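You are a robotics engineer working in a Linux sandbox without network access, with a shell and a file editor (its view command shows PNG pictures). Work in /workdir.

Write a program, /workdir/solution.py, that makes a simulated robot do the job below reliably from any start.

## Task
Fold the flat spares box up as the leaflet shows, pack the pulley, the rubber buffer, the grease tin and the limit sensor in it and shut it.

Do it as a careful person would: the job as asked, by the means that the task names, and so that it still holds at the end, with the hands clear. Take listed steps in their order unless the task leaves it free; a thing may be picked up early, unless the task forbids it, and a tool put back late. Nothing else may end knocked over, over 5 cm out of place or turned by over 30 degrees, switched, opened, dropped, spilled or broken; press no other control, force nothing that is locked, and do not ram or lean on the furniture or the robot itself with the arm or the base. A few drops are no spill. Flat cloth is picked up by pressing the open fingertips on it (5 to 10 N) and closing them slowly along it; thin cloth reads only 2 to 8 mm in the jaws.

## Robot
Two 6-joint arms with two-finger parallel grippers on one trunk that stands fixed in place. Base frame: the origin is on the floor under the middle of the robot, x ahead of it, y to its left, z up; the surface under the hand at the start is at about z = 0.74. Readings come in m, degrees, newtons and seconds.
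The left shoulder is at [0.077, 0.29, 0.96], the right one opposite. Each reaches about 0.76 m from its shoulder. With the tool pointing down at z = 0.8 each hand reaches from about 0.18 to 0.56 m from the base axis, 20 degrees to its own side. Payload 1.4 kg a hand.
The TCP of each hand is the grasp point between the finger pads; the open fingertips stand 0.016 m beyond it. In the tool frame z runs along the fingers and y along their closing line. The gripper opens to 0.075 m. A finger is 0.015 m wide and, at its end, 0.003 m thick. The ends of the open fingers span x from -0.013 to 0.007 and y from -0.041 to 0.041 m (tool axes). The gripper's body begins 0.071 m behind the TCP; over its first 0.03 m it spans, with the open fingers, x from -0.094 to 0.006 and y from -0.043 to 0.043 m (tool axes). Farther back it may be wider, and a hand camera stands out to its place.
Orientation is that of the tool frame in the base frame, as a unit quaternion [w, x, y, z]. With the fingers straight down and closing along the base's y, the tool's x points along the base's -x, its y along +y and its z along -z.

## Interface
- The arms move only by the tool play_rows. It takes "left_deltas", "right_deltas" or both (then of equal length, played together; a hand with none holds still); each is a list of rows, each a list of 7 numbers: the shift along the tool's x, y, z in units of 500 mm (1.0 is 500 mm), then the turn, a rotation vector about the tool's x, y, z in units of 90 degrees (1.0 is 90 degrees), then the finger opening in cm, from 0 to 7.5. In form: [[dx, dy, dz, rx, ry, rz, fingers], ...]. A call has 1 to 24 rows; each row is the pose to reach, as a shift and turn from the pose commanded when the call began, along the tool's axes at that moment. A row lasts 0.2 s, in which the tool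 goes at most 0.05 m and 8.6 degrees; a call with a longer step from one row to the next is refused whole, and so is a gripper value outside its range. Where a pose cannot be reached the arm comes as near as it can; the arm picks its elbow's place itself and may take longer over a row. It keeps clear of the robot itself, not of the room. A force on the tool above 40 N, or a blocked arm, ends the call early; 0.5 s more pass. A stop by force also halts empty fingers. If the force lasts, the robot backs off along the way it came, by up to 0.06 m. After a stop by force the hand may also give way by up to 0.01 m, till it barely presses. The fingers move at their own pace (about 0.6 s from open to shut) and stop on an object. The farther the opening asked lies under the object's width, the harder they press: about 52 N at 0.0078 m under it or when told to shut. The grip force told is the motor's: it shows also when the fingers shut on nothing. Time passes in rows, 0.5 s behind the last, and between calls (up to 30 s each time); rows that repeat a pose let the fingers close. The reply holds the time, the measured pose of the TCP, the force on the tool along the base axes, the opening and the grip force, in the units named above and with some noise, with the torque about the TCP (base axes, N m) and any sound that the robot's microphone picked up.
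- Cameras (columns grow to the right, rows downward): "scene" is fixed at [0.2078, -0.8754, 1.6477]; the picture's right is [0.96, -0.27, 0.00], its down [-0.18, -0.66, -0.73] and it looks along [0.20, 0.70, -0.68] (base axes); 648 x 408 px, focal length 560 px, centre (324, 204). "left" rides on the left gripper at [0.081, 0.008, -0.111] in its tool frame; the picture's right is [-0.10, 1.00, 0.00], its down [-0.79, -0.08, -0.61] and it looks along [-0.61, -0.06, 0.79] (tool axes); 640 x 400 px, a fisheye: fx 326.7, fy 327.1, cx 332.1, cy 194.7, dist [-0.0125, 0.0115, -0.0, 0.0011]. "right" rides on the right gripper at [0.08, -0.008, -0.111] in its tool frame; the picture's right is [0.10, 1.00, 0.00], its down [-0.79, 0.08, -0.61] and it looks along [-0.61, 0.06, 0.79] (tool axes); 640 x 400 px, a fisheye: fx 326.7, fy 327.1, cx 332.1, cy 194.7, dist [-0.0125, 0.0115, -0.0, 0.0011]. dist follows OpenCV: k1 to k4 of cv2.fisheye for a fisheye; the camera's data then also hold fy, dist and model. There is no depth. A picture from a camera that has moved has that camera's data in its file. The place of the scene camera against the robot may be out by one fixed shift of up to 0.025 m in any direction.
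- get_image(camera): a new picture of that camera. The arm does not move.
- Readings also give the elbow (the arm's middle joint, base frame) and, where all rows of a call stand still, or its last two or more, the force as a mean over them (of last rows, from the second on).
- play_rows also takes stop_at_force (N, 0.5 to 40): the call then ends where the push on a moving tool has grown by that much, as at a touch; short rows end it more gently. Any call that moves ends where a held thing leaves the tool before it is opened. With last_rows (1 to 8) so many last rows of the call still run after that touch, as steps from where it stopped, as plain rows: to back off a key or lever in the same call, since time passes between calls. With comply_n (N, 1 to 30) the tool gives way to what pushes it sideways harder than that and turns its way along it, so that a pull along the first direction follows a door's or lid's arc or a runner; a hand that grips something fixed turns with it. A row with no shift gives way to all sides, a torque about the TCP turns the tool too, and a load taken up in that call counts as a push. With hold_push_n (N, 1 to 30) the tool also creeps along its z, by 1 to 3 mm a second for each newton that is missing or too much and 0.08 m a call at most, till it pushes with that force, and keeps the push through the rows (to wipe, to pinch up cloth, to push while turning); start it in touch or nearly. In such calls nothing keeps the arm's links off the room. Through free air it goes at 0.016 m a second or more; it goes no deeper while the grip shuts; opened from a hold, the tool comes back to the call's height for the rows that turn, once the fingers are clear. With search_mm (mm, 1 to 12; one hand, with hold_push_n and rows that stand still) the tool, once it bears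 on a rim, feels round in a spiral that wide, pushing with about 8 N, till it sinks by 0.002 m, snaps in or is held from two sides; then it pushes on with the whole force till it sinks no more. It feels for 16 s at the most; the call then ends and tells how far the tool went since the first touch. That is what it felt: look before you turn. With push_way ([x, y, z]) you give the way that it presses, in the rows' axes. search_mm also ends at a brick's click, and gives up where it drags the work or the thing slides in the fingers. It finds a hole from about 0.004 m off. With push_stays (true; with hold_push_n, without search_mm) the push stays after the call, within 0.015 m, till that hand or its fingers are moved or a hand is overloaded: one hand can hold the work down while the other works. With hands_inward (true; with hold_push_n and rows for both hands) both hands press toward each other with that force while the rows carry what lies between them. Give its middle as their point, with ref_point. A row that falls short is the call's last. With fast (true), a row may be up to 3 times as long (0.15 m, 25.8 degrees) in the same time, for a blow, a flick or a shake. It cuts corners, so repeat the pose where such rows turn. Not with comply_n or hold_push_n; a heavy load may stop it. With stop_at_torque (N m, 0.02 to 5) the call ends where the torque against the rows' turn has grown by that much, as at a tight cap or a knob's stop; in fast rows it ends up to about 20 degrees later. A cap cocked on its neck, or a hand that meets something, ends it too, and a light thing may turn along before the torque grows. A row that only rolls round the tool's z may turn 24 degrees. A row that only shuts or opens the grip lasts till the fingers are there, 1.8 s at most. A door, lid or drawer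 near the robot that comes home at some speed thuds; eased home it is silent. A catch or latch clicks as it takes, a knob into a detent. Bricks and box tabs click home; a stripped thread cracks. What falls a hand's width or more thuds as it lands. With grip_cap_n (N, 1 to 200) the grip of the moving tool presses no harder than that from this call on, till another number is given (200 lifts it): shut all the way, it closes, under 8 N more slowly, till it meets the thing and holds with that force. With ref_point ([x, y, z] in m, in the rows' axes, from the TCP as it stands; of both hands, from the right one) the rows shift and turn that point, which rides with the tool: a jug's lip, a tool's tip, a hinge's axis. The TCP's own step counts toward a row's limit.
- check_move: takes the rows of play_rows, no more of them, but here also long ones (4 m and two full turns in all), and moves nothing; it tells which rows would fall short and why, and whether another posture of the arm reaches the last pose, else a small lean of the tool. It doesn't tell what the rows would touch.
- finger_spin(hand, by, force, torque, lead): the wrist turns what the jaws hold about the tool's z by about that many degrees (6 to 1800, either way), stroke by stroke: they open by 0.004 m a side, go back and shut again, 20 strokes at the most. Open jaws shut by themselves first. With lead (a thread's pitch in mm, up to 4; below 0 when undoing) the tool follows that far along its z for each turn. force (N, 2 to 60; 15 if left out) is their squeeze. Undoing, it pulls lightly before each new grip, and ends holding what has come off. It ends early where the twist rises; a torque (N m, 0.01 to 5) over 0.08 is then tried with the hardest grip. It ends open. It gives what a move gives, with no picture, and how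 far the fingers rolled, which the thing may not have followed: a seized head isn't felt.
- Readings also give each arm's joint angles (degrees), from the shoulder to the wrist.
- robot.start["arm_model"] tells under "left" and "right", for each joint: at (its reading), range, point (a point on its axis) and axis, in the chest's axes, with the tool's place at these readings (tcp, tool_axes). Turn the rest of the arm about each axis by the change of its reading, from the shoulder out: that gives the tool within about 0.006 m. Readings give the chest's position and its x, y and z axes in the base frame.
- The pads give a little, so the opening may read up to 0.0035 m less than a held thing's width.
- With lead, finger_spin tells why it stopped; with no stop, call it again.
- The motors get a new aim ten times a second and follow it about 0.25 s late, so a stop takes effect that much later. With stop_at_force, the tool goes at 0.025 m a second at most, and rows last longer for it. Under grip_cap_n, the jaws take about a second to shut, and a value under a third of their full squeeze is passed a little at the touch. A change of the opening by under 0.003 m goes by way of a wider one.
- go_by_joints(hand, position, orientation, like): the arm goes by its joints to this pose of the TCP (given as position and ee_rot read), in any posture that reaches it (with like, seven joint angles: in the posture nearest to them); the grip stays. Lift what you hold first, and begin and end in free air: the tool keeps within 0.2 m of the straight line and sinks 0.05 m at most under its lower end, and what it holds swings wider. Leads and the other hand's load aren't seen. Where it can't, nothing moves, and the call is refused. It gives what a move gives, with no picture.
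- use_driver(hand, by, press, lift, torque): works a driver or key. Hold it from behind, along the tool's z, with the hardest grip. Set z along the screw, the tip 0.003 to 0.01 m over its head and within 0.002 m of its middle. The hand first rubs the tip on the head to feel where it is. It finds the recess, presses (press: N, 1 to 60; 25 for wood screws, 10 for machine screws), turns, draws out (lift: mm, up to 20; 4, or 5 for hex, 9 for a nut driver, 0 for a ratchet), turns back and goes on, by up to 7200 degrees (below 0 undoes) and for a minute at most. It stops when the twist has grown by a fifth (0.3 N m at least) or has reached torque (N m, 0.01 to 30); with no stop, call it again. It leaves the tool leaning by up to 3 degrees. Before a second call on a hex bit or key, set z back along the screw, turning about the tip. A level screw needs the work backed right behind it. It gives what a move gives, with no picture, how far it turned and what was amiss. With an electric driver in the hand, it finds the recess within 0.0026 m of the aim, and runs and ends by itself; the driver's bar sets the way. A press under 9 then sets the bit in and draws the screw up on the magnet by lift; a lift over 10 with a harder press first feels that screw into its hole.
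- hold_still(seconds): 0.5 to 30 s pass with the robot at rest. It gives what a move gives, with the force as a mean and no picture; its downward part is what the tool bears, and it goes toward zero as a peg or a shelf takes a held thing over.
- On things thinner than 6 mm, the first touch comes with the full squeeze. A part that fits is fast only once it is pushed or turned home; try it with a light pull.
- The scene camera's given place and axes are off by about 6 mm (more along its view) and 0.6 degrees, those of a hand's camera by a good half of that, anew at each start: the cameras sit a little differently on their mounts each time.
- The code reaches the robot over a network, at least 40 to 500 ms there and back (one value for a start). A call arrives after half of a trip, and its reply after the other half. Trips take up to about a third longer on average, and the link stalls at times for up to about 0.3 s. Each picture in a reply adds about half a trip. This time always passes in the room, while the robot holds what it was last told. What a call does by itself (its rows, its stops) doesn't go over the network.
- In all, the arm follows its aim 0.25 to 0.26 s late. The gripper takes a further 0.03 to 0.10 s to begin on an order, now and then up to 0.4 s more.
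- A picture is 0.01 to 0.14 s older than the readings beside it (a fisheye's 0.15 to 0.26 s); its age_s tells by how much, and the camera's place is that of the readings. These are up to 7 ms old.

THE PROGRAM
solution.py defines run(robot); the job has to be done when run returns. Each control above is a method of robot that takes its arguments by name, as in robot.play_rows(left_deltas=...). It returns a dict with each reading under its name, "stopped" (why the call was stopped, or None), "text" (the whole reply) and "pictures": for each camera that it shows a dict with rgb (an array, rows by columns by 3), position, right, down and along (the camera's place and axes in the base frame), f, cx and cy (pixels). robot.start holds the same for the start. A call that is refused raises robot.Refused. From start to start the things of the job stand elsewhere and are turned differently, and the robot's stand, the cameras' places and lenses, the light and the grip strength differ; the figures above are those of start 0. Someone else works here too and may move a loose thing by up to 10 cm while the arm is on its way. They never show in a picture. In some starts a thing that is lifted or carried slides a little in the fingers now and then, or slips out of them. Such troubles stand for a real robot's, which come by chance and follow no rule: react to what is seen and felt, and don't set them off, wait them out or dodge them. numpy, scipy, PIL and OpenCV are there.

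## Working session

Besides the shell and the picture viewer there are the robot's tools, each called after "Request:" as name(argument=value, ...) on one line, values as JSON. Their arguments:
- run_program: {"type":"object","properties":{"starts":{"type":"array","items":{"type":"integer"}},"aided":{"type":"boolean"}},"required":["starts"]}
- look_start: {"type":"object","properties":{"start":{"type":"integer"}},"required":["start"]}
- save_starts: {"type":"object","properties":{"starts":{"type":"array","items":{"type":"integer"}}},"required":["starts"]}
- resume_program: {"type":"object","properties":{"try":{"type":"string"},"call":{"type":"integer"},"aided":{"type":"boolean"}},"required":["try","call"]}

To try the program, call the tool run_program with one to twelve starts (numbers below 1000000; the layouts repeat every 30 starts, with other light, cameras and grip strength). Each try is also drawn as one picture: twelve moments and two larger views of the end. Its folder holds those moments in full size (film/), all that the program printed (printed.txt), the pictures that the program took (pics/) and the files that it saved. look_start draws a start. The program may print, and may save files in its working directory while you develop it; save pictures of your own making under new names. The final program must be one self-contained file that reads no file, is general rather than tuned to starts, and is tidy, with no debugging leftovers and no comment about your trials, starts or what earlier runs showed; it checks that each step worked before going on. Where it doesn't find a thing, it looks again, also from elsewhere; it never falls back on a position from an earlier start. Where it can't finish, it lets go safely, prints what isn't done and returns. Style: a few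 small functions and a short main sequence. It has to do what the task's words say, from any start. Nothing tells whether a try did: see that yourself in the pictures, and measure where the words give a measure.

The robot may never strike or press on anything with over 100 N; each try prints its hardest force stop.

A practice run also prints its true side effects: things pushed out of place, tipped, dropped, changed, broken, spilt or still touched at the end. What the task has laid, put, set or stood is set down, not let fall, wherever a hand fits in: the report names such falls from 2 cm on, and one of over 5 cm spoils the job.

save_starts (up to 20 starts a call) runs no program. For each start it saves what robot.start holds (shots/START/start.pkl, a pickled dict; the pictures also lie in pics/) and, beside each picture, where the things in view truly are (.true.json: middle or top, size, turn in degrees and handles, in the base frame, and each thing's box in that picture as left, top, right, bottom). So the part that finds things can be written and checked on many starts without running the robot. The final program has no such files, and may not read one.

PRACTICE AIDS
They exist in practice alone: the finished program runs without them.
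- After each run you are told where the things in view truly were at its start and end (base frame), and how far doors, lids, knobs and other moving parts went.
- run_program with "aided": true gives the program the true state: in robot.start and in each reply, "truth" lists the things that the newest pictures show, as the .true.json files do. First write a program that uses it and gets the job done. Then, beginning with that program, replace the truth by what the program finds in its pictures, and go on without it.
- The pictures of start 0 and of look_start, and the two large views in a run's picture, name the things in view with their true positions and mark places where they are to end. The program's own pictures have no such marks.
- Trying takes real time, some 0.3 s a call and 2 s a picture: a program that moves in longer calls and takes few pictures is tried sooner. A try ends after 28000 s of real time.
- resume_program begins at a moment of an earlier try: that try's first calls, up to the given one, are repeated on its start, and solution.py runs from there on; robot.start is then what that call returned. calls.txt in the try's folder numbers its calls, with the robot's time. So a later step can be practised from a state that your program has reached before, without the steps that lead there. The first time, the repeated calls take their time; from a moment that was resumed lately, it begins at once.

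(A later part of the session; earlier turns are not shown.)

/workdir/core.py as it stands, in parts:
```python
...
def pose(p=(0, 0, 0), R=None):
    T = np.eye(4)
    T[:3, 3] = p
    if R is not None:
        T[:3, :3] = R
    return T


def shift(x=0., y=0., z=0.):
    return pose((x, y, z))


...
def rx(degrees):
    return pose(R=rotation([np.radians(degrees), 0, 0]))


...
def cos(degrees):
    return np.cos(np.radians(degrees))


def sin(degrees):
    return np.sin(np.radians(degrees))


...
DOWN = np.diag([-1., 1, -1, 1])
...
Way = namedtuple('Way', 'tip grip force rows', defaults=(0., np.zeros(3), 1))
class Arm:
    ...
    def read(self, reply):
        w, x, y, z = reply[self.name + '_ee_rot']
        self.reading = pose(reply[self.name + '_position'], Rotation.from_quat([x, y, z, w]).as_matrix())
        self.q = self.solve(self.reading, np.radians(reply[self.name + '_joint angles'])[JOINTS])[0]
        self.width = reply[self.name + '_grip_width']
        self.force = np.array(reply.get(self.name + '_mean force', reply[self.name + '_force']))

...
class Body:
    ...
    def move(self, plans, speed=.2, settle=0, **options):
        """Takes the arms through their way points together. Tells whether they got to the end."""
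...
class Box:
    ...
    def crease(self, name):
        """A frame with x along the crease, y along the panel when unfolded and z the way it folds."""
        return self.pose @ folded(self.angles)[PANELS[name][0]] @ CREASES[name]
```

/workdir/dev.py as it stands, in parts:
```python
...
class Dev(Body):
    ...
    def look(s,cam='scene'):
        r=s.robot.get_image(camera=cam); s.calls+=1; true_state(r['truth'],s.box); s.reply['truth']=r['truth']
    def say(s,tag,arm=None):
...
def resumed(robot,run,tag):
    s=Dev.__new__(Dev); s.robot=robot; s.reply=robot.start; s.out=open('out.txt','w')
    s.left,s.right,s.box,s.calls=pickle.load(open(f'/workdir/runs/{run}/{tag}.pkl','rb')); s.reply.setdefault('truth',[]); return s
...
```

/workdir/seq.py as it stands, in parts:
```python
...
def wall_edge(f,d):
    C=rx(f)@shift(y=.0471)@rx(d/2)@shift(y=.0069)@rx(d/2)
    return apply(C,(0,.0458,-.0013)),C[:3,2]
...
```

```bash
cd /workdir && ls && cat core.py
```

```text
__pycache__
cal.pkl
cal0.npy
core.py
dev.py
exp.py
fit0.py
fit1.py
fit2.py
fit3.py
fit4.py
fit5.py
fit6.py
geo.py
lay.py
lib.py
mont.py
mounts.pkl
old
pics
runs
seq.py
shots
show.sh
solution.py
start0
stiff.py
tips0.py
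tips1.py
util.py
v
views.pkl
views2.pkl
import re
from collections import namedtuple
import numpy as np
import cv2
from scipy.spatial.transform import Rotation

inv = np.linalg.inv
norm = np.linalg.norm


# ---------------------------------------------------------------- geometry

def pose(p=(0, 0, 0), R=None):
    T = np.eye(4)
    T[:3, 3] = p
    if R is not None:
        T[:3, :3] = R
    return T


def shift(x=0., y=0., z=0.):
    return pose((x, y, z))


def rotation(v):
    return cv2.Rodrigues(np.asarray(v, float))[0]


def rotvec(R):
    return Rotation.from_matrix(R).as_rotvec()


def rx(degrees):
    return pose(R=rotation([np.radians(degrees), 0, 0]))


def ry(degrees):
    return pose(R=rotation([0, np.radians(degrees), 0]))


def rz(degrees):
    return pose(R=rotation([0, 0, np.radians(degrees)]))


def cos(degrees):
    return np.cos(np.radians(degrees))


def sin(degrees):
    return np.sin(np.radians(degrees))


def nudge(v):
    return pose(v[:3], rotation(v[3:]))


def apply(T, points):
    return np.asarray(points, float) @ T[:3, :3].T + T[:3, 3]


def between(A, B, s):
    turn = rotvec(A[:3, :3].T @ B[:3, :3])
    return pose(A[:3, 3] + s * (B[:3, 3] - A[:3, 3]), A[:3, :3] @ rotation(s * turn))


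def steps(A, B, length, degrees):
    turn = np.degrees(norm(rotvec(A[:3, :3].T @ B[:3, :3])))
    return max(1, int(np.ceil(max(norm(A[:3, 3] - B[:3, 3]) / length, turn / degrees))))


DOWN = np.diag([-1., 1, -1, 1])
TIP = shift(z=.016)
TABLE = .74


# ---------------------------------------------------------------- the arms

STIFFNESS = np.array([250, 300, 300, 40, 12, 10.])    # N m / rad, of the joints' control
FLEX = np.array([0, .0006, .0005, .011, .014, 0])     # rad / N m, that the motors don't read
JOINTS = [0, 1, 3, 4, 5, 6]

# Where the fingertips are to be, the finger opening, the force they are to exert, the least number of rows to take.
Way = namedtuple('Way', 'tip grip force rows', defaults=(0., np.zeros(3), 1))


class Arm:
    """Kinematics of one arm, with its errors: joint offsets, place of its foot, seat of its camera."""

    def __init__(self, name, start):
        model, chest = start['arm_model'][name], np.array([0, 0, .96])
        self.name = name
        self.zero = np.radians(model['at'])[JOINTS]
        self.limits = np.radians(model['range'])[JOINTS]
        self.points = np.array(model['point'])[JOINTS] + chest
        self.axes = np.array(model['axis'])[JOINTS]
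        self.axes /= norm(self.axes, axis=1)[:, None]
        u, _, v = np.linalg.svd(np.array(model['tool_axes']).T)
        self.tool = pose(model['tcp'] + chest, u @ v)
        self.errors = np.r_[np.zeros(18), FLEX]
        self.q, self.miss, self.in_step = self.zero, 0, True
        self.read(start)
        self.commanded = self.reading
        self.way = Way(self.tip(), self.width)

    def read(self, reply):
        w, x, y, z = reply[self.name + '_ee_rot']
        self.reading = pose(reply[self.name + '_position'], Rotation.from_quat([x, y, z, w]).as_matrix())
        self.q = self.solve(self.reading, np.radians(reply[self.name + '_joint angles'])[JOINTS])[0]
        self.width = reply[self.name + '_grip_width']
        self.force = np.array(reply.get(self.name + '_mean force', reply[self.name + '_force']))

    def chain(self, q):
        """The tool's pose and Jacobian, and a point on each joint's axis."""
        T, points, axes = np.eye(4), np.zeros((6, 3)), np.zeros((6, 3))
        for i in range(6):
            points[i], axes[i] = apply(T, self.points[i]), T[:3, :3] @ self.axes[i]
            R = rotation(self.axes[i] * (q[i] - self.zero[i]))
            T = T @ pose(self.points[i] - R @ self.points[i], R)
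        T = T @ self.tool
        return T, np.vstack([np.cross(axes, T[:3, 3] - points).T, axes.T]), points

    def solve(self, goal, q):
        weights = np.array([1, 1, 1, .2, .2, .2])
        for _ in range(60):
            T, J, _ = self.chain(q)
            miss = weights * np.r_[goal[:3, 3] - T[:3, 3], rotvec(goal[:3, :3] @ T[:3, :3].T)]
            if norm(miss) < 2e-5:
                break
            J = J * weights[:, None]
            step = np.linalg.solve(J.T @ J + 1e-4 * np.eye(6), J.T @ miss)
            q = np.clip(q + step * min(1, .4 / abs(step).max()), self.limits[:, 0], self.limits[:, 1])
        return q, norm(miss)

    def gravity(self, q):
        T, J, p = self.chain(q)
        masses = [(1, (p[1] + p[2]) / 2, 1.47), (2, (p[2] + p[3]) / 2, .98), (3, (p[3] + p[4]) / 2, .47),
                  (4, p[5], .4), (5, apply(T, [-.04, 0, -.09]), .7)]
        torque = np.zeros(6)
        for last, place, mass in masses:
            moments = np.cross(place - p[:last + 1], [0, 0, -9.81 * mass])
            torque[:last + 1] += (J[3:].T[:last + 1] * moments).sum(1)
        return torque

    def foot(self, errors):
        return pose(self.points[0]) @ nudge(errors[6:12]) @ pose(-self.points[0])

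    def tip(self):
        """Where the unloaded fingertips truly are."""
        q = self.q + self.errors[:6] + self.errors[18:] * self.gravity(self.q)
        return self.foot(self.errors) @ self.chain(q)[0] @ TIP

    def command(self, way, q):
        """The pose to command so that the fingertips get to the way point and push with its force."""
        q, miss = self.solve(inv(self.foot(self.errors)) @ way.tip @ inv(TIP), q)
        T, J, _ = self.chain(q)
        torque = J.T @ np.r_[way.force, np.cross(T[:3, :3] @ TIP[:3, 3], way.force)]
        lead = torque * (1 / STIFFNESS + FLEX) - self.errors[:6] - self.errors[18:] * self.gravity(q)
        self.miss = max(self.miss, miss)
        return self.chain(np.clip(q + lead, self.limits[:, 0] + .02, self.limits[:, 1] - .02))[0], q

    def delta(self, T, grip):
        D = inv(self.commanded) @ T
        return np.r_[D[:3, 3] / .5, rotvec(D[:3, :3]) / (np.pi / 2), np.clip(grip * 100, 0, 7.5)].tolist()

    def rows(self, ways, speed):
        """The way points as poses to command, one for each row, with their finger openings."""
        rows, last, before, q = [], self.way, self.commanded, self.q
        for way in ways:
            n = max(way.rows, steps(last.tip, way.tip, speed * .2, 8))
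            for s in np.arange(1, n + 1) / n:
                force = (1 - s) * np.asarray(last.force) + s * np.asarray(way.force)
                T, q = self.command(Way(between(last.tip, way.tip, s), 0, force), q)
                m = steps(before, T, .048, 8.4)
                rows += [(between(before, T, (k + 1) / m), (1 - s) * last.grip + s * way.grip) for k in range(m)]
                before = T
            last = way
        self.way = last
        return rows


class Body:
    """Both arms."""

    def __init__(self, robot):
        self.robot, self.reply = robot, robot.start
        self.left, self.right = Arm('left', robot.start), Arm('right', robot.start)

    def move(self, plans, speed=.2, settle=0, **options):
        """Takes the arms through their way points together. Tells whether they got to the end."""
        paths = {arm: arm.rows(ways, speed) for arm, ways in plans.items()}
        length = max(map(len, paths.values())) + settle
        done = shortfalls = 0
        while done < length:
            parts = {arm: (path + path[-1:] * length)[done:min(done + 24, length)] for arm, path in paths.items()}
            deltas = {arm.name + '_deltas': [arm.delta(*row) for row in part] for arm, part in parts.items()}
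            self.note(self.robot.play_rows(**deltas, **options))
            short = re.search(r'out of reach[^:]*: row (\d+)', self.reply['text'])
            played = int(short[1]) if short else min(24, length - done)
            done, shortfalls = done + played, shortfalls + bool(short)
            for arm, part in parts.items():
                arm.commanded = part[played - 1][0]
                arm.in_step &= arm.name + ' hand out of reach' not in self.reply['text']
            if self.reply['stopped'] or shortfalls > 2:
                for arm in paths:
                    arm.commanded, arm.way, arm.in_step = arm.reading, Way(arm.tip(), arm.way.grip), False
                return False
        return True

    def hover(self, arm, ways, **options):
        """A move that ends in free air. Rows are relative, so after a shortfall the pose is given once in full."""
        self.move({arm: ways}, settle=1, **options)
        if not arm.in_step:
            T, q = arm.command(ways[-1], arm.q)
            x, y, z, w = Rotation.from_matrix(T[:3, :3]).as_quat()
            try:
                self.note(self.robot.go_by_joints(hand=arm.name, position=T[:3, 3].tolist(), orientation=[w, x, y, z],
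                                                  like=np.insert(np.degrees(q), 2, 0).tolist()))
            except self.robot.Refused:
                return
            arm.commanded, arm.way, arm.in_step = T, ways[-1], True

    def note(self, reply):
        self.reply = reply
        self.left.read(reply)
        self.right.read(reply)


# ---------------------------------------------------------------- the box

CARD = .0026

# In the flat blank's frame: x across it, y toward the front wall. name: parent, middle of the crease, heading, length.
PANELS = {
    'far side': ('base', (.0715, 0), 0, .0472),
    'near side': ('base', (-.0715, 0), 180, .0472),
    'far front ear': ('far side', (.0955, .0732), 90, .0606),
    'near front ear': ('near side', (-.0955, .0732), 90, .0606),
    'far back ear': ('far side', (.0955, -.0732), -90, .0545),
    'near back ear': ('near side', (-.0955, -.0732), -90, .0545),
    'front wall': ('base', (0, .0765), 90, .0471),
    'wall top': ('front wall', (0, .1236), 90, .0069),
    'inner wall': ('wall top', (0, .1305), 90, .0458),
    'back wall': ('base', (0, -.0765), -90, .0471),
    'lid': ('back wall', (0, -.1236), -90, .143),
    'flap': ('lid', (0, -.2666), -90, .0385),
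    'far wing': ('lid', (.067, -.1953), 0, .0392),
    'near wing': ('lid', (-.067, -.1953), 180, .0392),
}
CREASES = {name: shift(*at, CARD / 2) @ rz(heading - 90) for name, (_, at, heading, _) in PANELS.items()}


def folded(angles):
    """For each panel, the motion that takes it from the flat blank to where these angles put it."""
    motions = {'base': np.eye(4)}
    for name, (parent, *_) in PANELS.items():
        motions[name] = motions[parent] @ CREASES[name] @ rx(angles[name]) @ inv(CREASES[name])
    return motions


class Box:
    def __init__(self):
        self.pose = np.eye(4)
        self.angles = dict.fromkeys(PANELS, 0.)

    def crease(self, name):
        """A frame with x along the crease, y along the panel when unfolded and z the way it folds."""
        return self.pose @ folded(self.angles)[PANELS[name][0]] @ CREASES[name]
```

```bash
cd /workdir && cat dev.py && cat seq.py && cat solution.py && cat show.sh mont.py
```

```text
from core import *
import pickle
from scipy.optimize import least_squares
np.set_printoptions(formatter={'float':lambda v:f'{v:.1f}'},linewidth=200)
NAMES={k:'flat spares box '+k.replace('far','left').replace('near','right').replace('wing','lid wing').replace('flap','lid flap') for k in PANELS}
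SHORT={k:''.join(w[0] for w in k.split()).upper() if ' ' in k else k for k in PANELS}
SHORT.update({'front wall':'front','far wing':'Fwing','near wing':'Nwing','back wall':'back','inner wall':'inner','wall top':'top'})
def true_state(truth,box):
    th={t['name']:t for t in truth}
    for k,n in NAMES.items():
        if n in th: box.angles[k]=th[n]['now']
    m=folded(box.angles)
    P=[(apply(m[PANELS[k][0]],CREASES[k][:3,3])[:2],th[n]['pivot'][:2]) for k,n in NAMES.items() if n in th]
    if 'flat spares box' in th: P.append((np.zeros(2),th['flat spares box']['centre'][:2]))
    if len(P)<3: return
    A=np.array([p[0] for p in P]); B=np.array([p[1] for p in P])
    a=A-A.mean(0); b=B-B.mean(0); t=np.degrees(np.arctan2((a[:,0]*b[:,1]-a[:,1]*b[:,0]).sum(),(a*b).sum()))
    R=rz(t); box.pose=shift(*(B.mean(0)-R[:2,:2]@A.mean(0)),TABLE)@R
class Dev(Body):
    def __init__(s,robot,st):
        super().__init__(robot); s.out=open('out.txt','w'); s.box=Box(); s.calls=0
        cal=pickle.load(open('/workdir/cal.pkl','rb'))
        for a in (s.left,s.right):
            c=cal[st,a.name]; a.errors[:]=np.r_[c['dq'],c['t'],c['r'],c['mount'],c['c']]; a.way=Way(a.tip(),a.width)
        true_state(robot.start['truth'],s.box)
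        np.set_printoptions(formatter={'float':lambda v:f'{v:.1f}'},linewidth=200)
    def note(s,reply):
        super().note(reply); s.calls+=1
        for l in reply['text'].split('\n'):
            if l.strip() and 'joints allow' not in l and not l.startswith(('t:','left_','right_','chest','stops so')): print('   !',s.calls,l[:200],file=s.out)
    def look(s,cam='scene'):
        r=s.robot.get_image(camera=cam); s.calls+=1; true_state(r['truth'],s.box); s.reply['truth']=r['truth']
    def say(s,tag,arm=None):
        b=Box(); b.angles=dict(s.box.angles); b.pose=s.box.pose; true_state(s.reply['truth'],b)
        th={t['name']:t for t in s.reply['truth']}
        extra=[]
        a='' if arm is None else f"{apply(inv(b.pose),arm.tip()[:3,3])*1000} w{arm.width*1000:.1f} F{arm.force}"
        ang=' '.join(f'{SHORT[k]}={v:.0f}' for k,v in b.angles.items() if abs(v)>1.5 and NAMES[k] in th)
        tl=th.get('flat spares box',{}).get('tilt',0)
        for m in (s.left,s.right):
            if m.miss>1e-3: extra.append(f'MISS {m.name} {m.miss:.3f}')
            m.miss=0
        print(s.calls,tag,a,ang,f"B{b.pose[:2,3]*1000} {np.degrees(np.arctan2(b.pose[1,0],b.pose[0,0])):.1f}",f't{tl}' if tl else '',*extra,file=s.out,flush=True)
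    def save(s,tag):
        pickle.dump((s.left,s.right,s.box,s.calls),open(tag+'.pkl','wb')); print('SAVE',tag,s.calls,file=s.out,flush=True)
def resumed(robot,run,tag):
    s=Dev.__new__(Dev); s.robot=robot; s.reply=robot.start; s.out=open('out.txt','w')
    s.left,s.right,s.box,s.calls=pickle.load(open(f'/workdir/runs/{run}/{tag}.pkl','rb')); s.reply.setdefault('truth',[]); return s
def which(robot):
    p=[t for t in robot.start['truth'] if t['name']=='pulley'][0]['centre']
    return min(((7,(.607,.163)),(18,(.601,.005)),(26,(.55,.185))),key=lambda a:np.hypot(a[1][0]-p[0],a[1][1]-p[1]))[0]
def guarded(f):
    import traceback
    def run(robot):
        try: f(robot)
        except Exception: print(traceback.format_exc()[-400:])
    return run
from dev import *
HOME=shift(.35,.03,TABLE)
Z=np.array([0,0,1.])
def up(way,dz): return Way(shift(z=dz)@way.tip,way.grip)
def upright(T,height):
    "the same place and heading with the fingers straight down, at this height over the table"
    v=np.cross(T[:3,2],-Z); a=np.arcsin(min(1,norm(v)))
    return pose((T[0,3],T[1,3],TABLE+height),rotation(v/(norm(v)+1e-9)*a)@T[:3,:3])
def lift_off(b,arms,dz=.06):
    b.move({a:[Way(a.way.tip,a.way.grip,rows=2),up(a.way,dz)] for a in arms})
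def go(b,arm,way,height=.08,**kw):
    "over everything to a way point"
    T=arm.way.tip; ways=[]
    if norm((T-way.tip)[:2,3])>.04:
        if T[2,3]<TABLE+height-.005: ways.append(Way(pose((*T[:2,3],TABLE+height),T[:3,:3]),arm.way.grip))
        if way.tip[2,3]<TABLE+height-.005: ways.append(Way(pose((*way.tip[:2,3],TABLE+height),way.tip[:3,:3]),way.grip))
    b.hover(arm,ways+[way],**kw)
def park(b,arm):
    s=1 if arm is b.left else -1
    go(b,arm,Way(shift(.32,s*.24,.86)@DOWN,arm.way.grip))
def drag(b):
    box=b.box; spots={b.left:(0,.10,CARD),b.right:(0,-.15,CARD)}
    def tip(T,a): return pose(apply(T,spots[a]))@DOWN
    b.move({a:[Way(shift(z=.04)@tip(box.pose,a))] for a in spots},settle=1)
    b.move({a:[Way(shift(z=-.001)@tip(box.pose,a)),Way(tip(box.pose,a),0,-13*Z,2)] for a in spots},speed=.06,settle=1)
    F={a:-13*Z for a in spots}
    b.move({a:[Way(tip(between(box.pose,HOME,s),a),0,F[a],2) for s in np.linspace(0,1,6)[1:]] for a in spots},speed=1,settle=1)
    for i in range(3):
        for a in spots: F[a]=F[a]+400*(tip(HOME,a)-a.tip())[:3,3]*[1,1,0]
        b.move({a:[Way(tip(HOME,a),0,F[a],2)] for a in spots},settle=1)
    b.move({a:[Way(pose(a.tip()[:3,3]*[1,1,0]+(TABLE+CARD)*Z)@DOWN,0,-5*Z,2)] for a in spots})
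    lift_off(b,spots); b.look(); b.say('dragged')
def hold(b,arm,place,lean,force=20):
    T=b.box.pose@shift(*place,CARD)@lean@DOWN
    go(b,arm,Way(T@shift(z=-.07)))
    b.move({arm:[Way(T@shift(z=-.02))]})
    b.move({arm:[Way(shift(z=-.001)@T),Way(shift(z=-.001)@T),Way(T,0,-force*Z,3)]},speed=.06,settle=1); b.look(); b.say('hold',arm)
def unhold(b,arm):
    T=arm.way.tip
    b.move({arm:[Way(T,rows=2),Way(T@shift(z=-.07))]})
def brace(holder,ways,share=.7):
    "the holder's way points that push back against these"
    w=holder.way
    return [Way(w.tip,w.grip,w.force*Z-share*k.force*[1,1,0],k.rows) for k in ways]
def both(b,arm,ways,**kw):
    other=b.left if arm is b.right else b.right
    return b.move({arm:ways,other:brace(other,ways)},**kw)
def moment(angle,width): return width*np.interp(angle,[0,20,90,150],[0,.65,.8,.95])
def pry(b,arm,name,along,turn,lead=5.5,roll=0,cap=10,press=17,top=30,gap=.008,inside=.020):
    H=b.box.crease(name)@shift(x=along); L=PANELS[name][3]
    w=min(.075,L+gap+inside)
    def way(z=0,force=0,grip=w,rows=1):
        return Way(H@shift(0,L+gap,-CARD/2+z)@rx(-lead)@shift(y=-w/2)@ry(roll)@rz(turn)@DOWN,grip,-force*Z,rows)
    go(b,arm,way(.03),grip_cap_n=cap)
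    b.move({arm:[way(0),way(0,press,rows=2)]},speed=.06,settle=1)
    b.move({arm:[way(0,press,0)]},settle=2)
    w=arm.width; now=inv(H)@arm.tip(); tag=f'pry {name} lead {lead:.1f} w-L={1000*(w-L):.1f} y={1000*(now[1,3]+w/2-L):.1f} tilt={np.degrees(np.arcsin(-now[1,2])):.1f} Fz={arm.force[2]:.0f}'
    excess=w-L
    if -.008<excess<.012:
        pivot=H@shift(0,L-w-.001,CARD/2); start=H@shift(0,L-w/2,0)@rx(-np.degrees(CARD/w))@ry(roll)@rz(turn)@DOWN
        b.move({arm:[Way(pivot@rx(a)@inv(pivot)@start,0,-(press-4)*Z) for a in np.linspace(0,top,6)[1:]]},settle=1)
    b.say(tag+f' then w-L={1000*(arm.width-L):.1f}')
    T=arm.way.tip; w=min(.075,arm.width+.014)
    b.move({arm:[Way(T,w,arm.way.force*.7),Way(T,w,rows=2),Way(H@shift(0,L/2,.05)@ry(roll)@rz(turn)@DOWN,w)]},grip_cap_n=200); b.look()
    return excess
def sweep(b,arm,name,along,turn,roll=0,top=168,width=.146,w=.055):
    H=b.box.crease(name)@shift(x=along); L=PANELS[name][3]; a0=b.box.angles[name]
    bite=np.clip(L*sin(a0),.003,.011)
    def way(a,back=0,dz=0,push=1):
        if a<90: p=np.array([0,L*cos(a)+.0013*sin(a)+back,L*sin(a)-bite+dz])
        else: p=np.array([0,(L-bite)*cos(a)+.0013*sin(a)+back,(L-bite)*sin(a)-.0013*cos(a)+dz])
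        radial=np.array([0,cos(a),sin(a)]); tangent=np.array([0,-sin(a),cos(a)])
        F=tangent*moment(a,width)/(L if a<90 else L-bite)*np.clip((a-a0)/15,0,1)-radial*np.interp(a,[20,50,80],[5,3,0])
        return Way(H@pose(p)@rx(-np.interp(a,[60,120],[8,3]))@shift(y=-w/2)@ry(roll)@rz(turn)@DOWN,w,H[:3,:3]@F*push)
    b.hover(arm,[way(a0,.007,.035,0)])
    both(b,arm,[way(a0,.007,-.001,0),way(a0,0,-.001,0),way(a0,0,-.001)._replace(rows=2)],speed=.06,settle=1)
    both(b,arm,[way(a) for a in np.linspace(a0,90,11)[1:]],settle=1); b.say('90',arm)
    both(b,arm,[way(a) for a in np.linspace(90,top,8)[1:]],settle=2); b.say('top',arm)
    both(b,arm,[way(a,push=(a-90)/(top-90)) for a in np.linspace(top,95,5)[1:]]+[way(95,.012,.03,0)]); b.look(); b.say('off')
def lift_edge(b,arm,name,along,turn,lead=4.4,**kw):
    for i in range(6):
        if b.box.angles[name]+(b.box.angles['wall top'] if name=='inner wall' else 0)>(11 if name=='inner wall' else 7.5): return True
        lead+=np.clip(160*(pry(b,arm,name,along,turn,lead,**kw)+.0025),-2,2)
def raise_panel(b,arm,name,along,turn,top=168,roll=0,**kw):
    for i in range(2):
        if b.box.angles[name]<60 and lift_edge(b,arm,name,along,turn,roll=roll,**kw): sweep(b,arm,name,along,turn,top=top,roll=roll)
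def ear(b,arm,name,top=135):
    assert b.box.angles[PANELS[name][0]]>60
    sx=1 if 'far' in name else -1; sy=1 if 'front' in name else -1
    P=b.box.pose; side=PANELS[name][0]; a0=b.box.angles[side]
    R=P[:3,:3]@(rx(-10*sy)@rz(20*sy)@DOWN)[:3,:3]
    r=.036
    def way(a,back=0,dz=0,push=1):
        H=P@folded({**b.box.angles,side:np.interp(a,[30,110],[a0,88])})[side]@CREASES[name]
        p=apply(H@rx(a),(sx*.002,r,-.0013-.005-back)); n=(H@rx(a))[:3,2]
        return Way(pose(p+dz*Z,R),0,n*push*np.clip(a/20,0,1))
    go(b,arm,way(0,.018,.05,0))
    b.move({arm:[way(0,.018,0,0)]+[way(a) for a in np.linspace(0,top,11)]},speed=.1,settle=2); b.say('ear top',arm)
    b.move({arm:[way(a,push=0) for a in np.linspace(top,90,4)[1:]]+[way(90,.004,.05,0)]},speed=.1); b.look(); b.say('off')

def wall_edge(f,d):
    C=rx(f)@shift(y=.0471)@rx(d/2)@shift(y=.0069)@rx(d/2)
    return apply(C,(0,.0458,-.0013)),C[:3,2]
def raise_wall(b,arm,w=.025):
    H=b.box.crease('front wall'); d0=b.box.angles['wall top']+b.box.angles['inner wall']; f0=b.box.angles['front wall']
    bite=np.clip(wall_edge(f0,d0)[0][2],.003,.011)
    def way(f,d,back=0,dz=0,push=1):
        E,n=wall_edge(f,d); s=max(f+d,70)
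        F=n*np.interp(d-d0,[0,25],[0,2.4])-np.array([0,cos(f+d),sin(f+d)])*np.interp(f+d,[40,100,130],[4,2,0])
        return Way(H@pose(E-bite*np.array([0,cos(s),sin(s)])+[0,back,dz])@rx(-np.interp(f+d,[60,150],[20,8]))@shift(y=-w/2)@DOWN,w,H[:3,:3]@F*push)
    go(b,arm,way(f0,d0,.012,.04,0))
    both(b,arm,[way(f0,d0,.012,-.001,0),way(f0,d0,0,-.001,0),way(f0,d0,0,-.001)._replace(rows=2)],speed=.06,settle=1); b.say('in',arm)
    both(b,arm,[way(f,d) for f,d in ((f0+1,d0+8),(3,32),(5,45),(7,60),(10,75),(15,90))],speed=.1,settle=1); b.say('curl',arm)
    both(b,arm,[way(f,d) for f,d in ((25,100),(40,102),(55,100))],speed=.1,settle=1); b.say('up',arm)
    both(b,arm,[way(f,d,push=0) for f,d in ((50,80),(40,60),(30,45))]+[way(25,40,.01,.03,0)]); b.look(); b.say('off')
def pinch_side(b,arm,name,y=-.05):
    sx=1 if 'far' in name else -1
    def way(out,z,w,press=0): return Way(b.box.pose@shift(sx*(.0715+out),y,z)@ry(-2*sx)@rx(22)@rz(90)@DOWN,w,-press*Z)
    go(b,arm,way(.006,.075,.045),height=.075)
    b.move({arm:[way(.006,.022,.045)]},speed=.1,settle=1)
    b.move({arm:[way(0,.022,0)._replace(rows=3)]},settle=2,grip_cap_n=25); b.say('side',arm)
    return [way(.003,.022,.04)._replace(rows=2),way(.003,.075,.04)]
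def roll_wall(b,arm,along=0):
    H=b.box.crease('front wall')@shift(x=along); d0=b.box.angles['wall top']+b.box.angles['inner wall']; f0=b.box.angles['front wall']
    def way(f,d,lean,w=None,back=0,dz=0,push=1,rows=1):
        E,n=wall_edge(f,d); s=max(f+d,75)
        A=E-.011*np.array([0,cos(s),sin(s)])+np.array([0,np.interp(f+d,[120,180],[.003,0])+back,dz])
        if w is None: w=(.0013-A[1])/cos(lean)
        F=n*np.interp(f+d,[50,80,120,160,200,230],[0,1.2,1.5,2.8,2.8,0])*push
        return Way(H@pose(A)@rx(-lean)@shift(y=w/2)@DOWN,w,H[:3,:3]@F,rows)
    go(b,arm,way(f0,d0,25,.06,.025,.03,0))
    both(b,arm,[way(f0,d0,25,.06,.015,0,0)]+[way(f,d,25,.055) for f,d in zip(np.linspace(f0,78,5),np.linspace(d0,65,5))],speed=.08,settle=1); b.say('up',arm)
    both(b,arm,[way(82,78,24,.05,push=1.4),way(86,88,22,.045,push=2,rows=2)],speed=.06,settle=1); b.say('over',arm)
    unhold(b,b.right); b.say('free',arm)
    off=pinch_side(b,b.right,'far side'); b.move({b.right:off},grip_cap_n=200); b.say('released',arm)
    off=pinch_side(b,b.right,'near side'); b.save('held')
    b.move({arm:[way(90,d,l,rows=2) for d,l in ((95,21),(105,18),(120,13))]},speed=.06,settle=1); b.say('120',arm)
    b.move({arm:[way(90,d,l,rows=2) for d,l in ((135,8),(148,5),(160,3))]},speed=.06,settle=1); b.say('down',arm)
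    k=way(90,180,0)
    b.move({arm:[k._replace(rows=3),k._replace(grip=0)]},settle=2,grip_cap_n=30); b.say('pinch',arm); b.look()
    b.move({b.right:off},grip_cap_n=200)
    b.move({arm:[k._replace(grip=.03),Way(shift(z=.07)@k.tip,.03)]},grip_cap_n=200); b.look(); b.say('off')
import sys; sys.path.insert(0,'/workdir')
from seq import *
@guarded
def run(robot):
    b=resumed(robot,'024_start26','ears'); b.look()
    raise_wall(b,b.left)
    b.save('raised')
    roll_wall(b,b.left)
    b.save('wall')
    park(b,b.left); park(b,b.right); b.look(); b.say('end')
#!/bin/bash
for d in /workdir/runs/$(printf %03d $1)_*; do echo "== ${d##*/}"; grep -v "${2:-xxxx}" $d/out.txt | sed 's/ B\[/ [/' | cut -c1-${3:-170}; tail -3 $d/printed.txt | cut -c1-200; done
import sys,glob,cv2,numpy as np
# mont.py run cols scale [pattern ...]
run=glob.glob(f'runs/{int(sys.argv[1]):03d}_*')[0]; cols=int(sys.argv[2]); sc=float(sys.argv[3])
fs=[f for f in sorted(glob.glob(run+'/pics/*.png')) if '/000_' not in f]
if len(sys.argv)>4:
    sel=[]
    for a in sys.argv[4:]:
        if ':' in a: sel+=fs[slice(*[int(x) if x else None for x in a.split(':')])]
        else: sel.append(fs[int(a)])
    fs=sel
ims=[]
for f in fs:
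    im=cv2.imread(f)[:400,:640]
    im=(255*(im/255.)**.75).astype(np.uint8)
    im=cv2.resize(im,None,fx=sc,fy=sc,interpolation=cv2.INTER_AREA if sc<1 else cv2.INTER_CUBIC)
    cv2.putText(im,f.split('/')[-1][:-4],(3,14),0,.5,(0,255,255),1); ims.append(im)
while len(ims)%cols: ims.append(ims[0]*0)
cv2.imwrite('v/a.png',np.vstack([np.hstack(ims[i:i+cols]) for i in range(0,len(ims),cols)]))
```

```bash
cd /workdir && cat runs/024_start26/solution.py 2>/dev/null; ls runs/024_start26 runs/026_start26; ./show.sh 26; ls start0 start0/pics
```

```text
import sys; sys.path.insert(0,'/workdir')
from seq import *
@guarded
def run(robot):
    st=which(robot); b=Dev(robot,st); b.look()
    drag(b)
    if norm((b.box.pose-HOME)[:2,3])>.008 or abs(b.box.pose[1,0])>.06: drag(b)
    hold(b,b.right,(0,-.16),rx(15),14)
    lift_edge(b,b.left,'inner wall',0,0,top=44)
    unhold(b,b.right); hold(b,b.right,(-.008,-.05),rx(18),20)
    raise_panel(b,b.left,'far side',-.04,0,roll=-14,top=155)
    raise_panel(b,b.left,'near side',.04,180,roll=14,top=155)
    b.save('sides')
    unhold(b,b.right); hold(b,b.left,(0,.055),rx(-18),14)
    ear(b,b.right,'far back ear')
    ear(b,b.right,'near back ear')
    unhold(b,b.left); go(b,b.left,Way(b.box.pose@shift(.09,.12,.09)@rx(-10)@DOWN)); hold(b,b.right,(0,-.03),rx(15),18)
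    ear(b,b.left,'far front ear',140)
    ear(b,b.left,'near front ear')
    b.save('ears')
    raise_wall(b,b.left)
    b.save('raised')
    roll_wall(b,b.left)
    b.save('wall')
    park(b,b.left); unhold(b,b.right); park(b,b.right); b.look(); b.say('end')
runs/024_start26:
calls.txt
ears.pkl
film
film.png
out.txt
pics
printed.txt
raised.pkl
sides.pkl
solution.py
wall.pkl

runs/026_start26:
calls.txt
film
film.png
held.pkl
out.txt
pics
printed.txt
raised.pkl
solution.py
wall.pkl
== 026_start26
100 in [-1.4 159.2 5.7] w25.2 F[-5.2 3.4 2.5] FS=64 NS=61 FFE=71 NFE=69 FBE=72 NBE=69 inner=12 [346.3 28.7] -5.6 
101 curl [-0.2 109.3 55.9] w25.5 F[-1.3 5.8 -0.9] FS=64 NS=61 FFE=71 NFE=69 FBE=72 NBE=69 front=23 top=28 inner=41 [346.4 28.7] -5.7 
102 up [-0.5 57.7 65.6] w25.2 F[-5.3 5.8 3.0] FS=64 NS=61 FFE=86 NFE=89 FBE=72 NBE=69 front=63 top=45 inner=40 [346.4 28.7] -5.7 
104 off  FS=64 NS=61 FFE=71 NFE=69 FBE=72 NBE=69 front=29 top=20 inner=19 [346.3 28.7] -5.6 
SAVE raised 104
106 up [-3.2 84.5 64.0] w54.5 F[-5.3 3.8 2.1] FS=64 NS=62 FFE=88 NFE=90 FBE=72 NBE=69 front=78 top=32 inner=28 [346.5 28.7] -5.6 
107 over [-3.1 59.4 52.3] w44.9 F[-3.8 1.7 6.9] FS=70 NS=68 FFE=116 NFE=118 FBE=72 NBE=69 front=94 top=35 inner=34 [346.4 28.8] -5.6 
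108 free [-3.1 59.4 52.1] w44.9 F[-4.1 0.7 6.1] FS=70 NS=68 FFE=117 NFE=118 FBE=72 NBE=69 front=94 top=35 inner=34 [346.4 28.8] -5.6 
111 side [74.9 -50.2 20.7] w9.9 F[6.0 2.7 -2.8] FS=80 NS=69 FFE=103 NFE=118 FBE=72 NBE=69 front=92 top=38 inner=34 [346.1 28.8] -5.9 
112 released [-2.8 62.1 50.7] w44.9 F[-3.7 1.9 5.2] FS=87 NS=70 FFE=90 NFE=117 FBE=72 NBE=69 front=90 top=40 inner=35 [347.7 27.7] -5.1 
115 side [-76.4 -47.5 23.2] w12.8 F[-4.7 -4.2 1.8] FS=87 NS=78 FFE=90 NFE=102 FBE=72 NBE=69 front=90 top=40 inner=36 [348.3 28.0] -4.7 
SAVE held 115
116 120 [-2.5 59.4 32.8] w39.1 F[-6.6 3.5 4.4] FS=87 NS=91 FFE=94 NFE=90 FBE=72 NBE=69 front=90 top=69 inner=42 [346.9 27.6] -6.0 
   ! 117 stopped in row 7 (left hand): the held thing left the tool; the commanded pose is now the measured one
117 down [-2.3 67.3 22.1] w21.7 F[0.9 -0.2 -0.3] FS=90 NS=91 FFE=90 NFE=90 FBE=72 NBE=69 front=89 top=97 inner=56 [346.9 27.5] -6.0 
118 pinch [-2.8 68.8 20.9] w17.4 F[-3.1 4.8 11.1] FS=90 NS=91 FFE=90 NFE=90 FBE=72 NBE=69 front=89 top=96 inner=63 [346.9 27.2] -6.0 
122 off  FS=89 NS=89 FFE=89 NFE=89 FBE=72 NBE=69 front=87 top=86 inner=53 back=2 [350.2 37.4] -6.2 t12
SAVE wall 122
126 end  FS=72 NS=73 FFE=74 NFE=75 FBE=71 front=53 top=54 inner=33 [330.9 154.3] 1.2 
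start0:
pics

start0/pics:
000_left.json
000_left.png
000_right.json
000_right.png
000_scene.json
000_scene.png
```

View /workdir/start0/pics/000_scene.png

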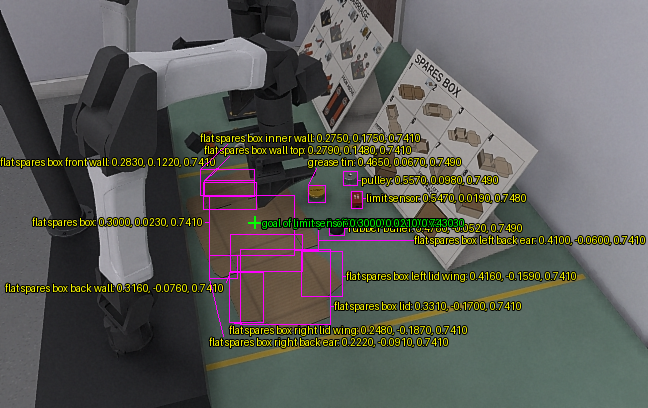

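```bash
cd /workdir && sed -i 's/w{arm.width\*1000:.1f} F{arm.force}"/w{arm.width*1000:.1f} g{s.reply[arm.name+"_grip_force"]:.0f} F{arm.force}"/' dev.py && python3 - <<'E'
import re
s=open('/workdir/dev.py').read()
s=s.replace('g{s.reply[arm.name+"_grip_force"]:.0f}',"g{s.reply[arm.name+'_grip_force']:.0f}")
open('/workdir/dev.py','w').write(s)
E
cat > solution.py <<'E'
import sys; sys.path.insert(0,'/workdir')
from seq import *
@guarded
def run(robot):
    b=resumed(robot,'026_start26','held'); arm=b.left; angles=dict(b.box.angles); b.look()
    H=b.box.crease('front wall')
    def way(f,d,lean,w=None,back=0,dz=0,push=1,rows=1):
        E,n=wall_edge(f,d); s=max(f+d,75)
        A=E-.011*np.array([0,cos(s),sin(s)])+np.array([0,np.interp(f+d,[120,180],[.003,0])+back,dz])
        if w is None: w=(.0013-A[1])/cos(lean)
        F=n*np.interp(f+d,[50,80,120,160,200,230],[0,1.2,1.5,2.8,2.8,0])*push
        return Way(H@pose(A)@rx(-lean)@shift(y=w/2)@DOWN,w,H[:3,:3]@F,rows)
    b.move({arm:[way(90,d,l,rows=2) for d,l in ((95,21),(105,18),(120,13))]},speed=.06,settle=1); b.say('120',arm)
    b.move({arm:[way(90,d,l,rows=2) for d,l in ((135,8),(148,5))]},speed=.06,settle=1); b.say('down',arm); b.look('left')
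    k=way(90,180,0)
    b.move({arm:[k._replace(rows=3,grip=arm.width),k._replace(grip=0)]},settle=2,grip_cap_n=30); b.say('pinch',arm); b.look('left')
    b.move({arm:[k._replace(grip=0)]},settle=6,grip_cap_n=30); b.say('pinch',arm)
    b.move({arm:[k._replace(grip=0)]},settle=6,grip_cap_n=200); b.say('pinch',arm); b.look('left'); b.look('right'); b.look()
    b.move({arm:[k._replace(grip=0.03)]},settle=2); b.look(); b.say('open',arm)
E
```

```text
(no output)
```

Request:
resume_program(try="026_start26", call=115, aided=true)

```text
start 26: the program ran to its end; ended at 240 s after 13 calls; force stops 0; side effects: spares box inner is still touched; spares box right side is still touched; picture: runs/027_start26/film.png
truly, at the start (base frame, m): flat spares box middle [0.351, 0.028, 0.741], turned 170.0 degrees; pulley middle [0.55, 0.185, 0.749], turned 179.0 degrees; flat spares box inside top [0.351, 0.027, 0.743], turned 170.0 degrees; rubber buffer middle [0.567, -0.119, 0.749], turned -114.0 degrees; grease tin middle [0.558, 0.03, 0.749], turned -34.0 degrees; limit sensor middle [0.595, 0.126, 0.748], turned 98.0 degrees; flat spares box back wall middle [0.333, -0.07, 0.741], turned to -0.0 degrees (shut 90.0, open 0.0); flat spares box lid middle [0.316, -0.164, 0.741], turned to 0.0 degrees (shut 90.0, open 0.0); flat spares box right lid wing middle [0.232, -0.152, 0.741], turned to 0.0 degrees (shut 90.0, open 0.0); flat spares box right back ear middle [0.24, -0.053, 0.741], turned to 0.0 degrees (shut 90.0, open 0.0); flat spares box left lid wing middle [0.399, -0.182, 0.741], turned to 0.0 degrees (shut 90.0, open 0.0); flat spares box left back ear middle [0.427, -0.086, 0.741], turned to 0.0 degrees (shut 90.0, open 0.0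); flat spares box inner wall middle [0.378, 0.18, 0.741], turned to 0.0 degrees (shut 90.0, open 0.0); flat spares box wall top middle [0.373, 0.154, 0.741], turned to -0.0 degrees (shut 90.0, open 0.0); flat spares box right front ear middle [0.276, 0.146, 0.741], turned to -0.0 degrees (shut 90.0, open 0.0); flat spares box lid flap middle [0.3, -0.253, 0.741], turned to 0.0 degrees (shut 90.0, open 0.0)
truly, at the end (base frame, m): flat spares box middle [0.347, 0.028, 0.742], turned 174.0 degrees; pulley middle [0.55, 0.185, 0.749], turned 179.0 degrees; flat spares box inside top [0.347, 0.027, 0.743], turned 174.0 degrees; rubber buffer middle [0.567, -0.119, 0.749], turned -114.0 degrees; grease tin middle [0.558, 0.03, 0.749], turned -34.0 degrees; limit sensor middle [0.595, 0.126, 0.748], turned 98.0 degrees; flat spares box inner wall middle [0.353, 0.088, 0.769], turned to 68.9 degrees (shut 90.0, open 0.0); flat spares box front wall middle [0.355, 0.105, 0.765], turned to 88.0 degrees (shut 90.0, open 0.0); flat spares box wall top middle [0.355, 0.103, 0.789], turned to 83.8 degrees (shut 90.0, open 0.0); flat spares box right front ear middle [0.313, 0.105, 0.764], turned to 89.5 degrees (shut 90.0, open 0.0); flat spares box right back ear middle [0.293, -0.049, 0.764], turned to 69.1 degrees (shut 90.0, open 0.0); flat spares box right side middle [0.277, 0.035, 0.765], turned to 91.4 degrees (shut 90.0, open 0.0); flat spares box back wall middle [0.337, -0.072, 0.742], turned to -0.0 degrees (shut 90.0, open 0.0); flat spares box left side middle [0.419, 0.021, 0.765], turned to 88.6 degrees (shut 90.0, open 0.0); flat spares box left back ear middle [0.386, -0.058, 0.766], turned to 71.6 degrees (shut 90.0, open 0.0); flat spares box right lid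 wing middle [0.243, -0.161, 0.742], turned to 0.2 degrees (shut 90.0, open 0.0)
truly, parts that move: flat spares box back wall turns from 90 (shut) to 0 (open) degrees: -0 at the start, -0 to 0.2 on the way, -0 at the end; flat spares box lid turns from 90 (shut) to 0 (open) degrees: 0 at the start, 0 to 0 on the way, 0 at the end; flat spares box right lid wing turns from 90 (shut) to 0 (open) degrees: 0 at the start, 0 to 0.2 on the way, 0.2 at the end; flat spares box right back ear turns from 90 (shut) to 0 (open) degrees: 0 at the start, 0 to 69.2 on the way, 69.1 at the end; flat spares box left lid wing turns from 90 (shut) to 0 (open) degrees: 0 at the start, 0 to 0 on the way, 0 at the end; flat spares box left back ear turns from 90 (shut) to 0 (open) degrees: 0 at the start, 0 to 71.7 on the way, 71.6 at the end; flat spares box inner wall turns from 90 (shut) to 0 (open) degrees: 0 at the start, 0 to 78.2 on the way, 68.9 at the end; flat spares box wall top turns from 90 (shut) to 0 (open) degrees: -0 at the start, -0.8 to 97 on the way, 83.8 at the end
```

```bash
cd /workdir && ./show.sh 27; python3 mont.py 27 3 0.8
```

```text
== 027_start26
117 120 [-2.5 59.3 32.7] w38.9 g1 F[-5.5 2.3 4.7] FS=87 NS=91 FFE=94 NFE=90 FBE=72 NBE=69 front=90 top=69 inner=42 [347.0 27.6] -5.9 
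118 down [-2.0 64.4 22.6] w25.5 g3 F[-5.9 4.2 4.8] FS=90 NS=91 FFE=90 NFE=90 FBE=72 NBE=69 front=89 top=97 inner=47 [346.9 27.5] -5.9 
120 pinch [-0.9 69.2 16.2] w19.1 g31 F[-3.3 2.0 5.3] FS=90 NS=91 FFE=90 NFE=90 FBE=72 NBE=69 front=89 top=94 inner=66 [347.0 27.4] -5.9 
122 pinch [-0.9 69.3 16.2] w19.1 g30 F[-2.7 1.7 5.6] FS=90 NS=91 FFE=90 NFE=90 FBE=72 NBE=69 front=89 top=93 inner=67 [347.0 27.4] -5.9 
123 pinch [-1.4 68.5 16.2] w17.7 g51 F[3.4 -0.6 5.8] FS=89 NS=91 FFE=90 NFE=90 FBE=72 NBE=69 front=89 top=87 inner=76 [347.0 27.3] -5.9 
128 open [-0.8 68.4 15.5] w30.2 g0 F[-2.8 1.6 3.8] FS=89 NS=91 NFE=90 FBE=72 NBE=69 front=88 top=84 inner=69 [347.2 28.0] -5.7 
```

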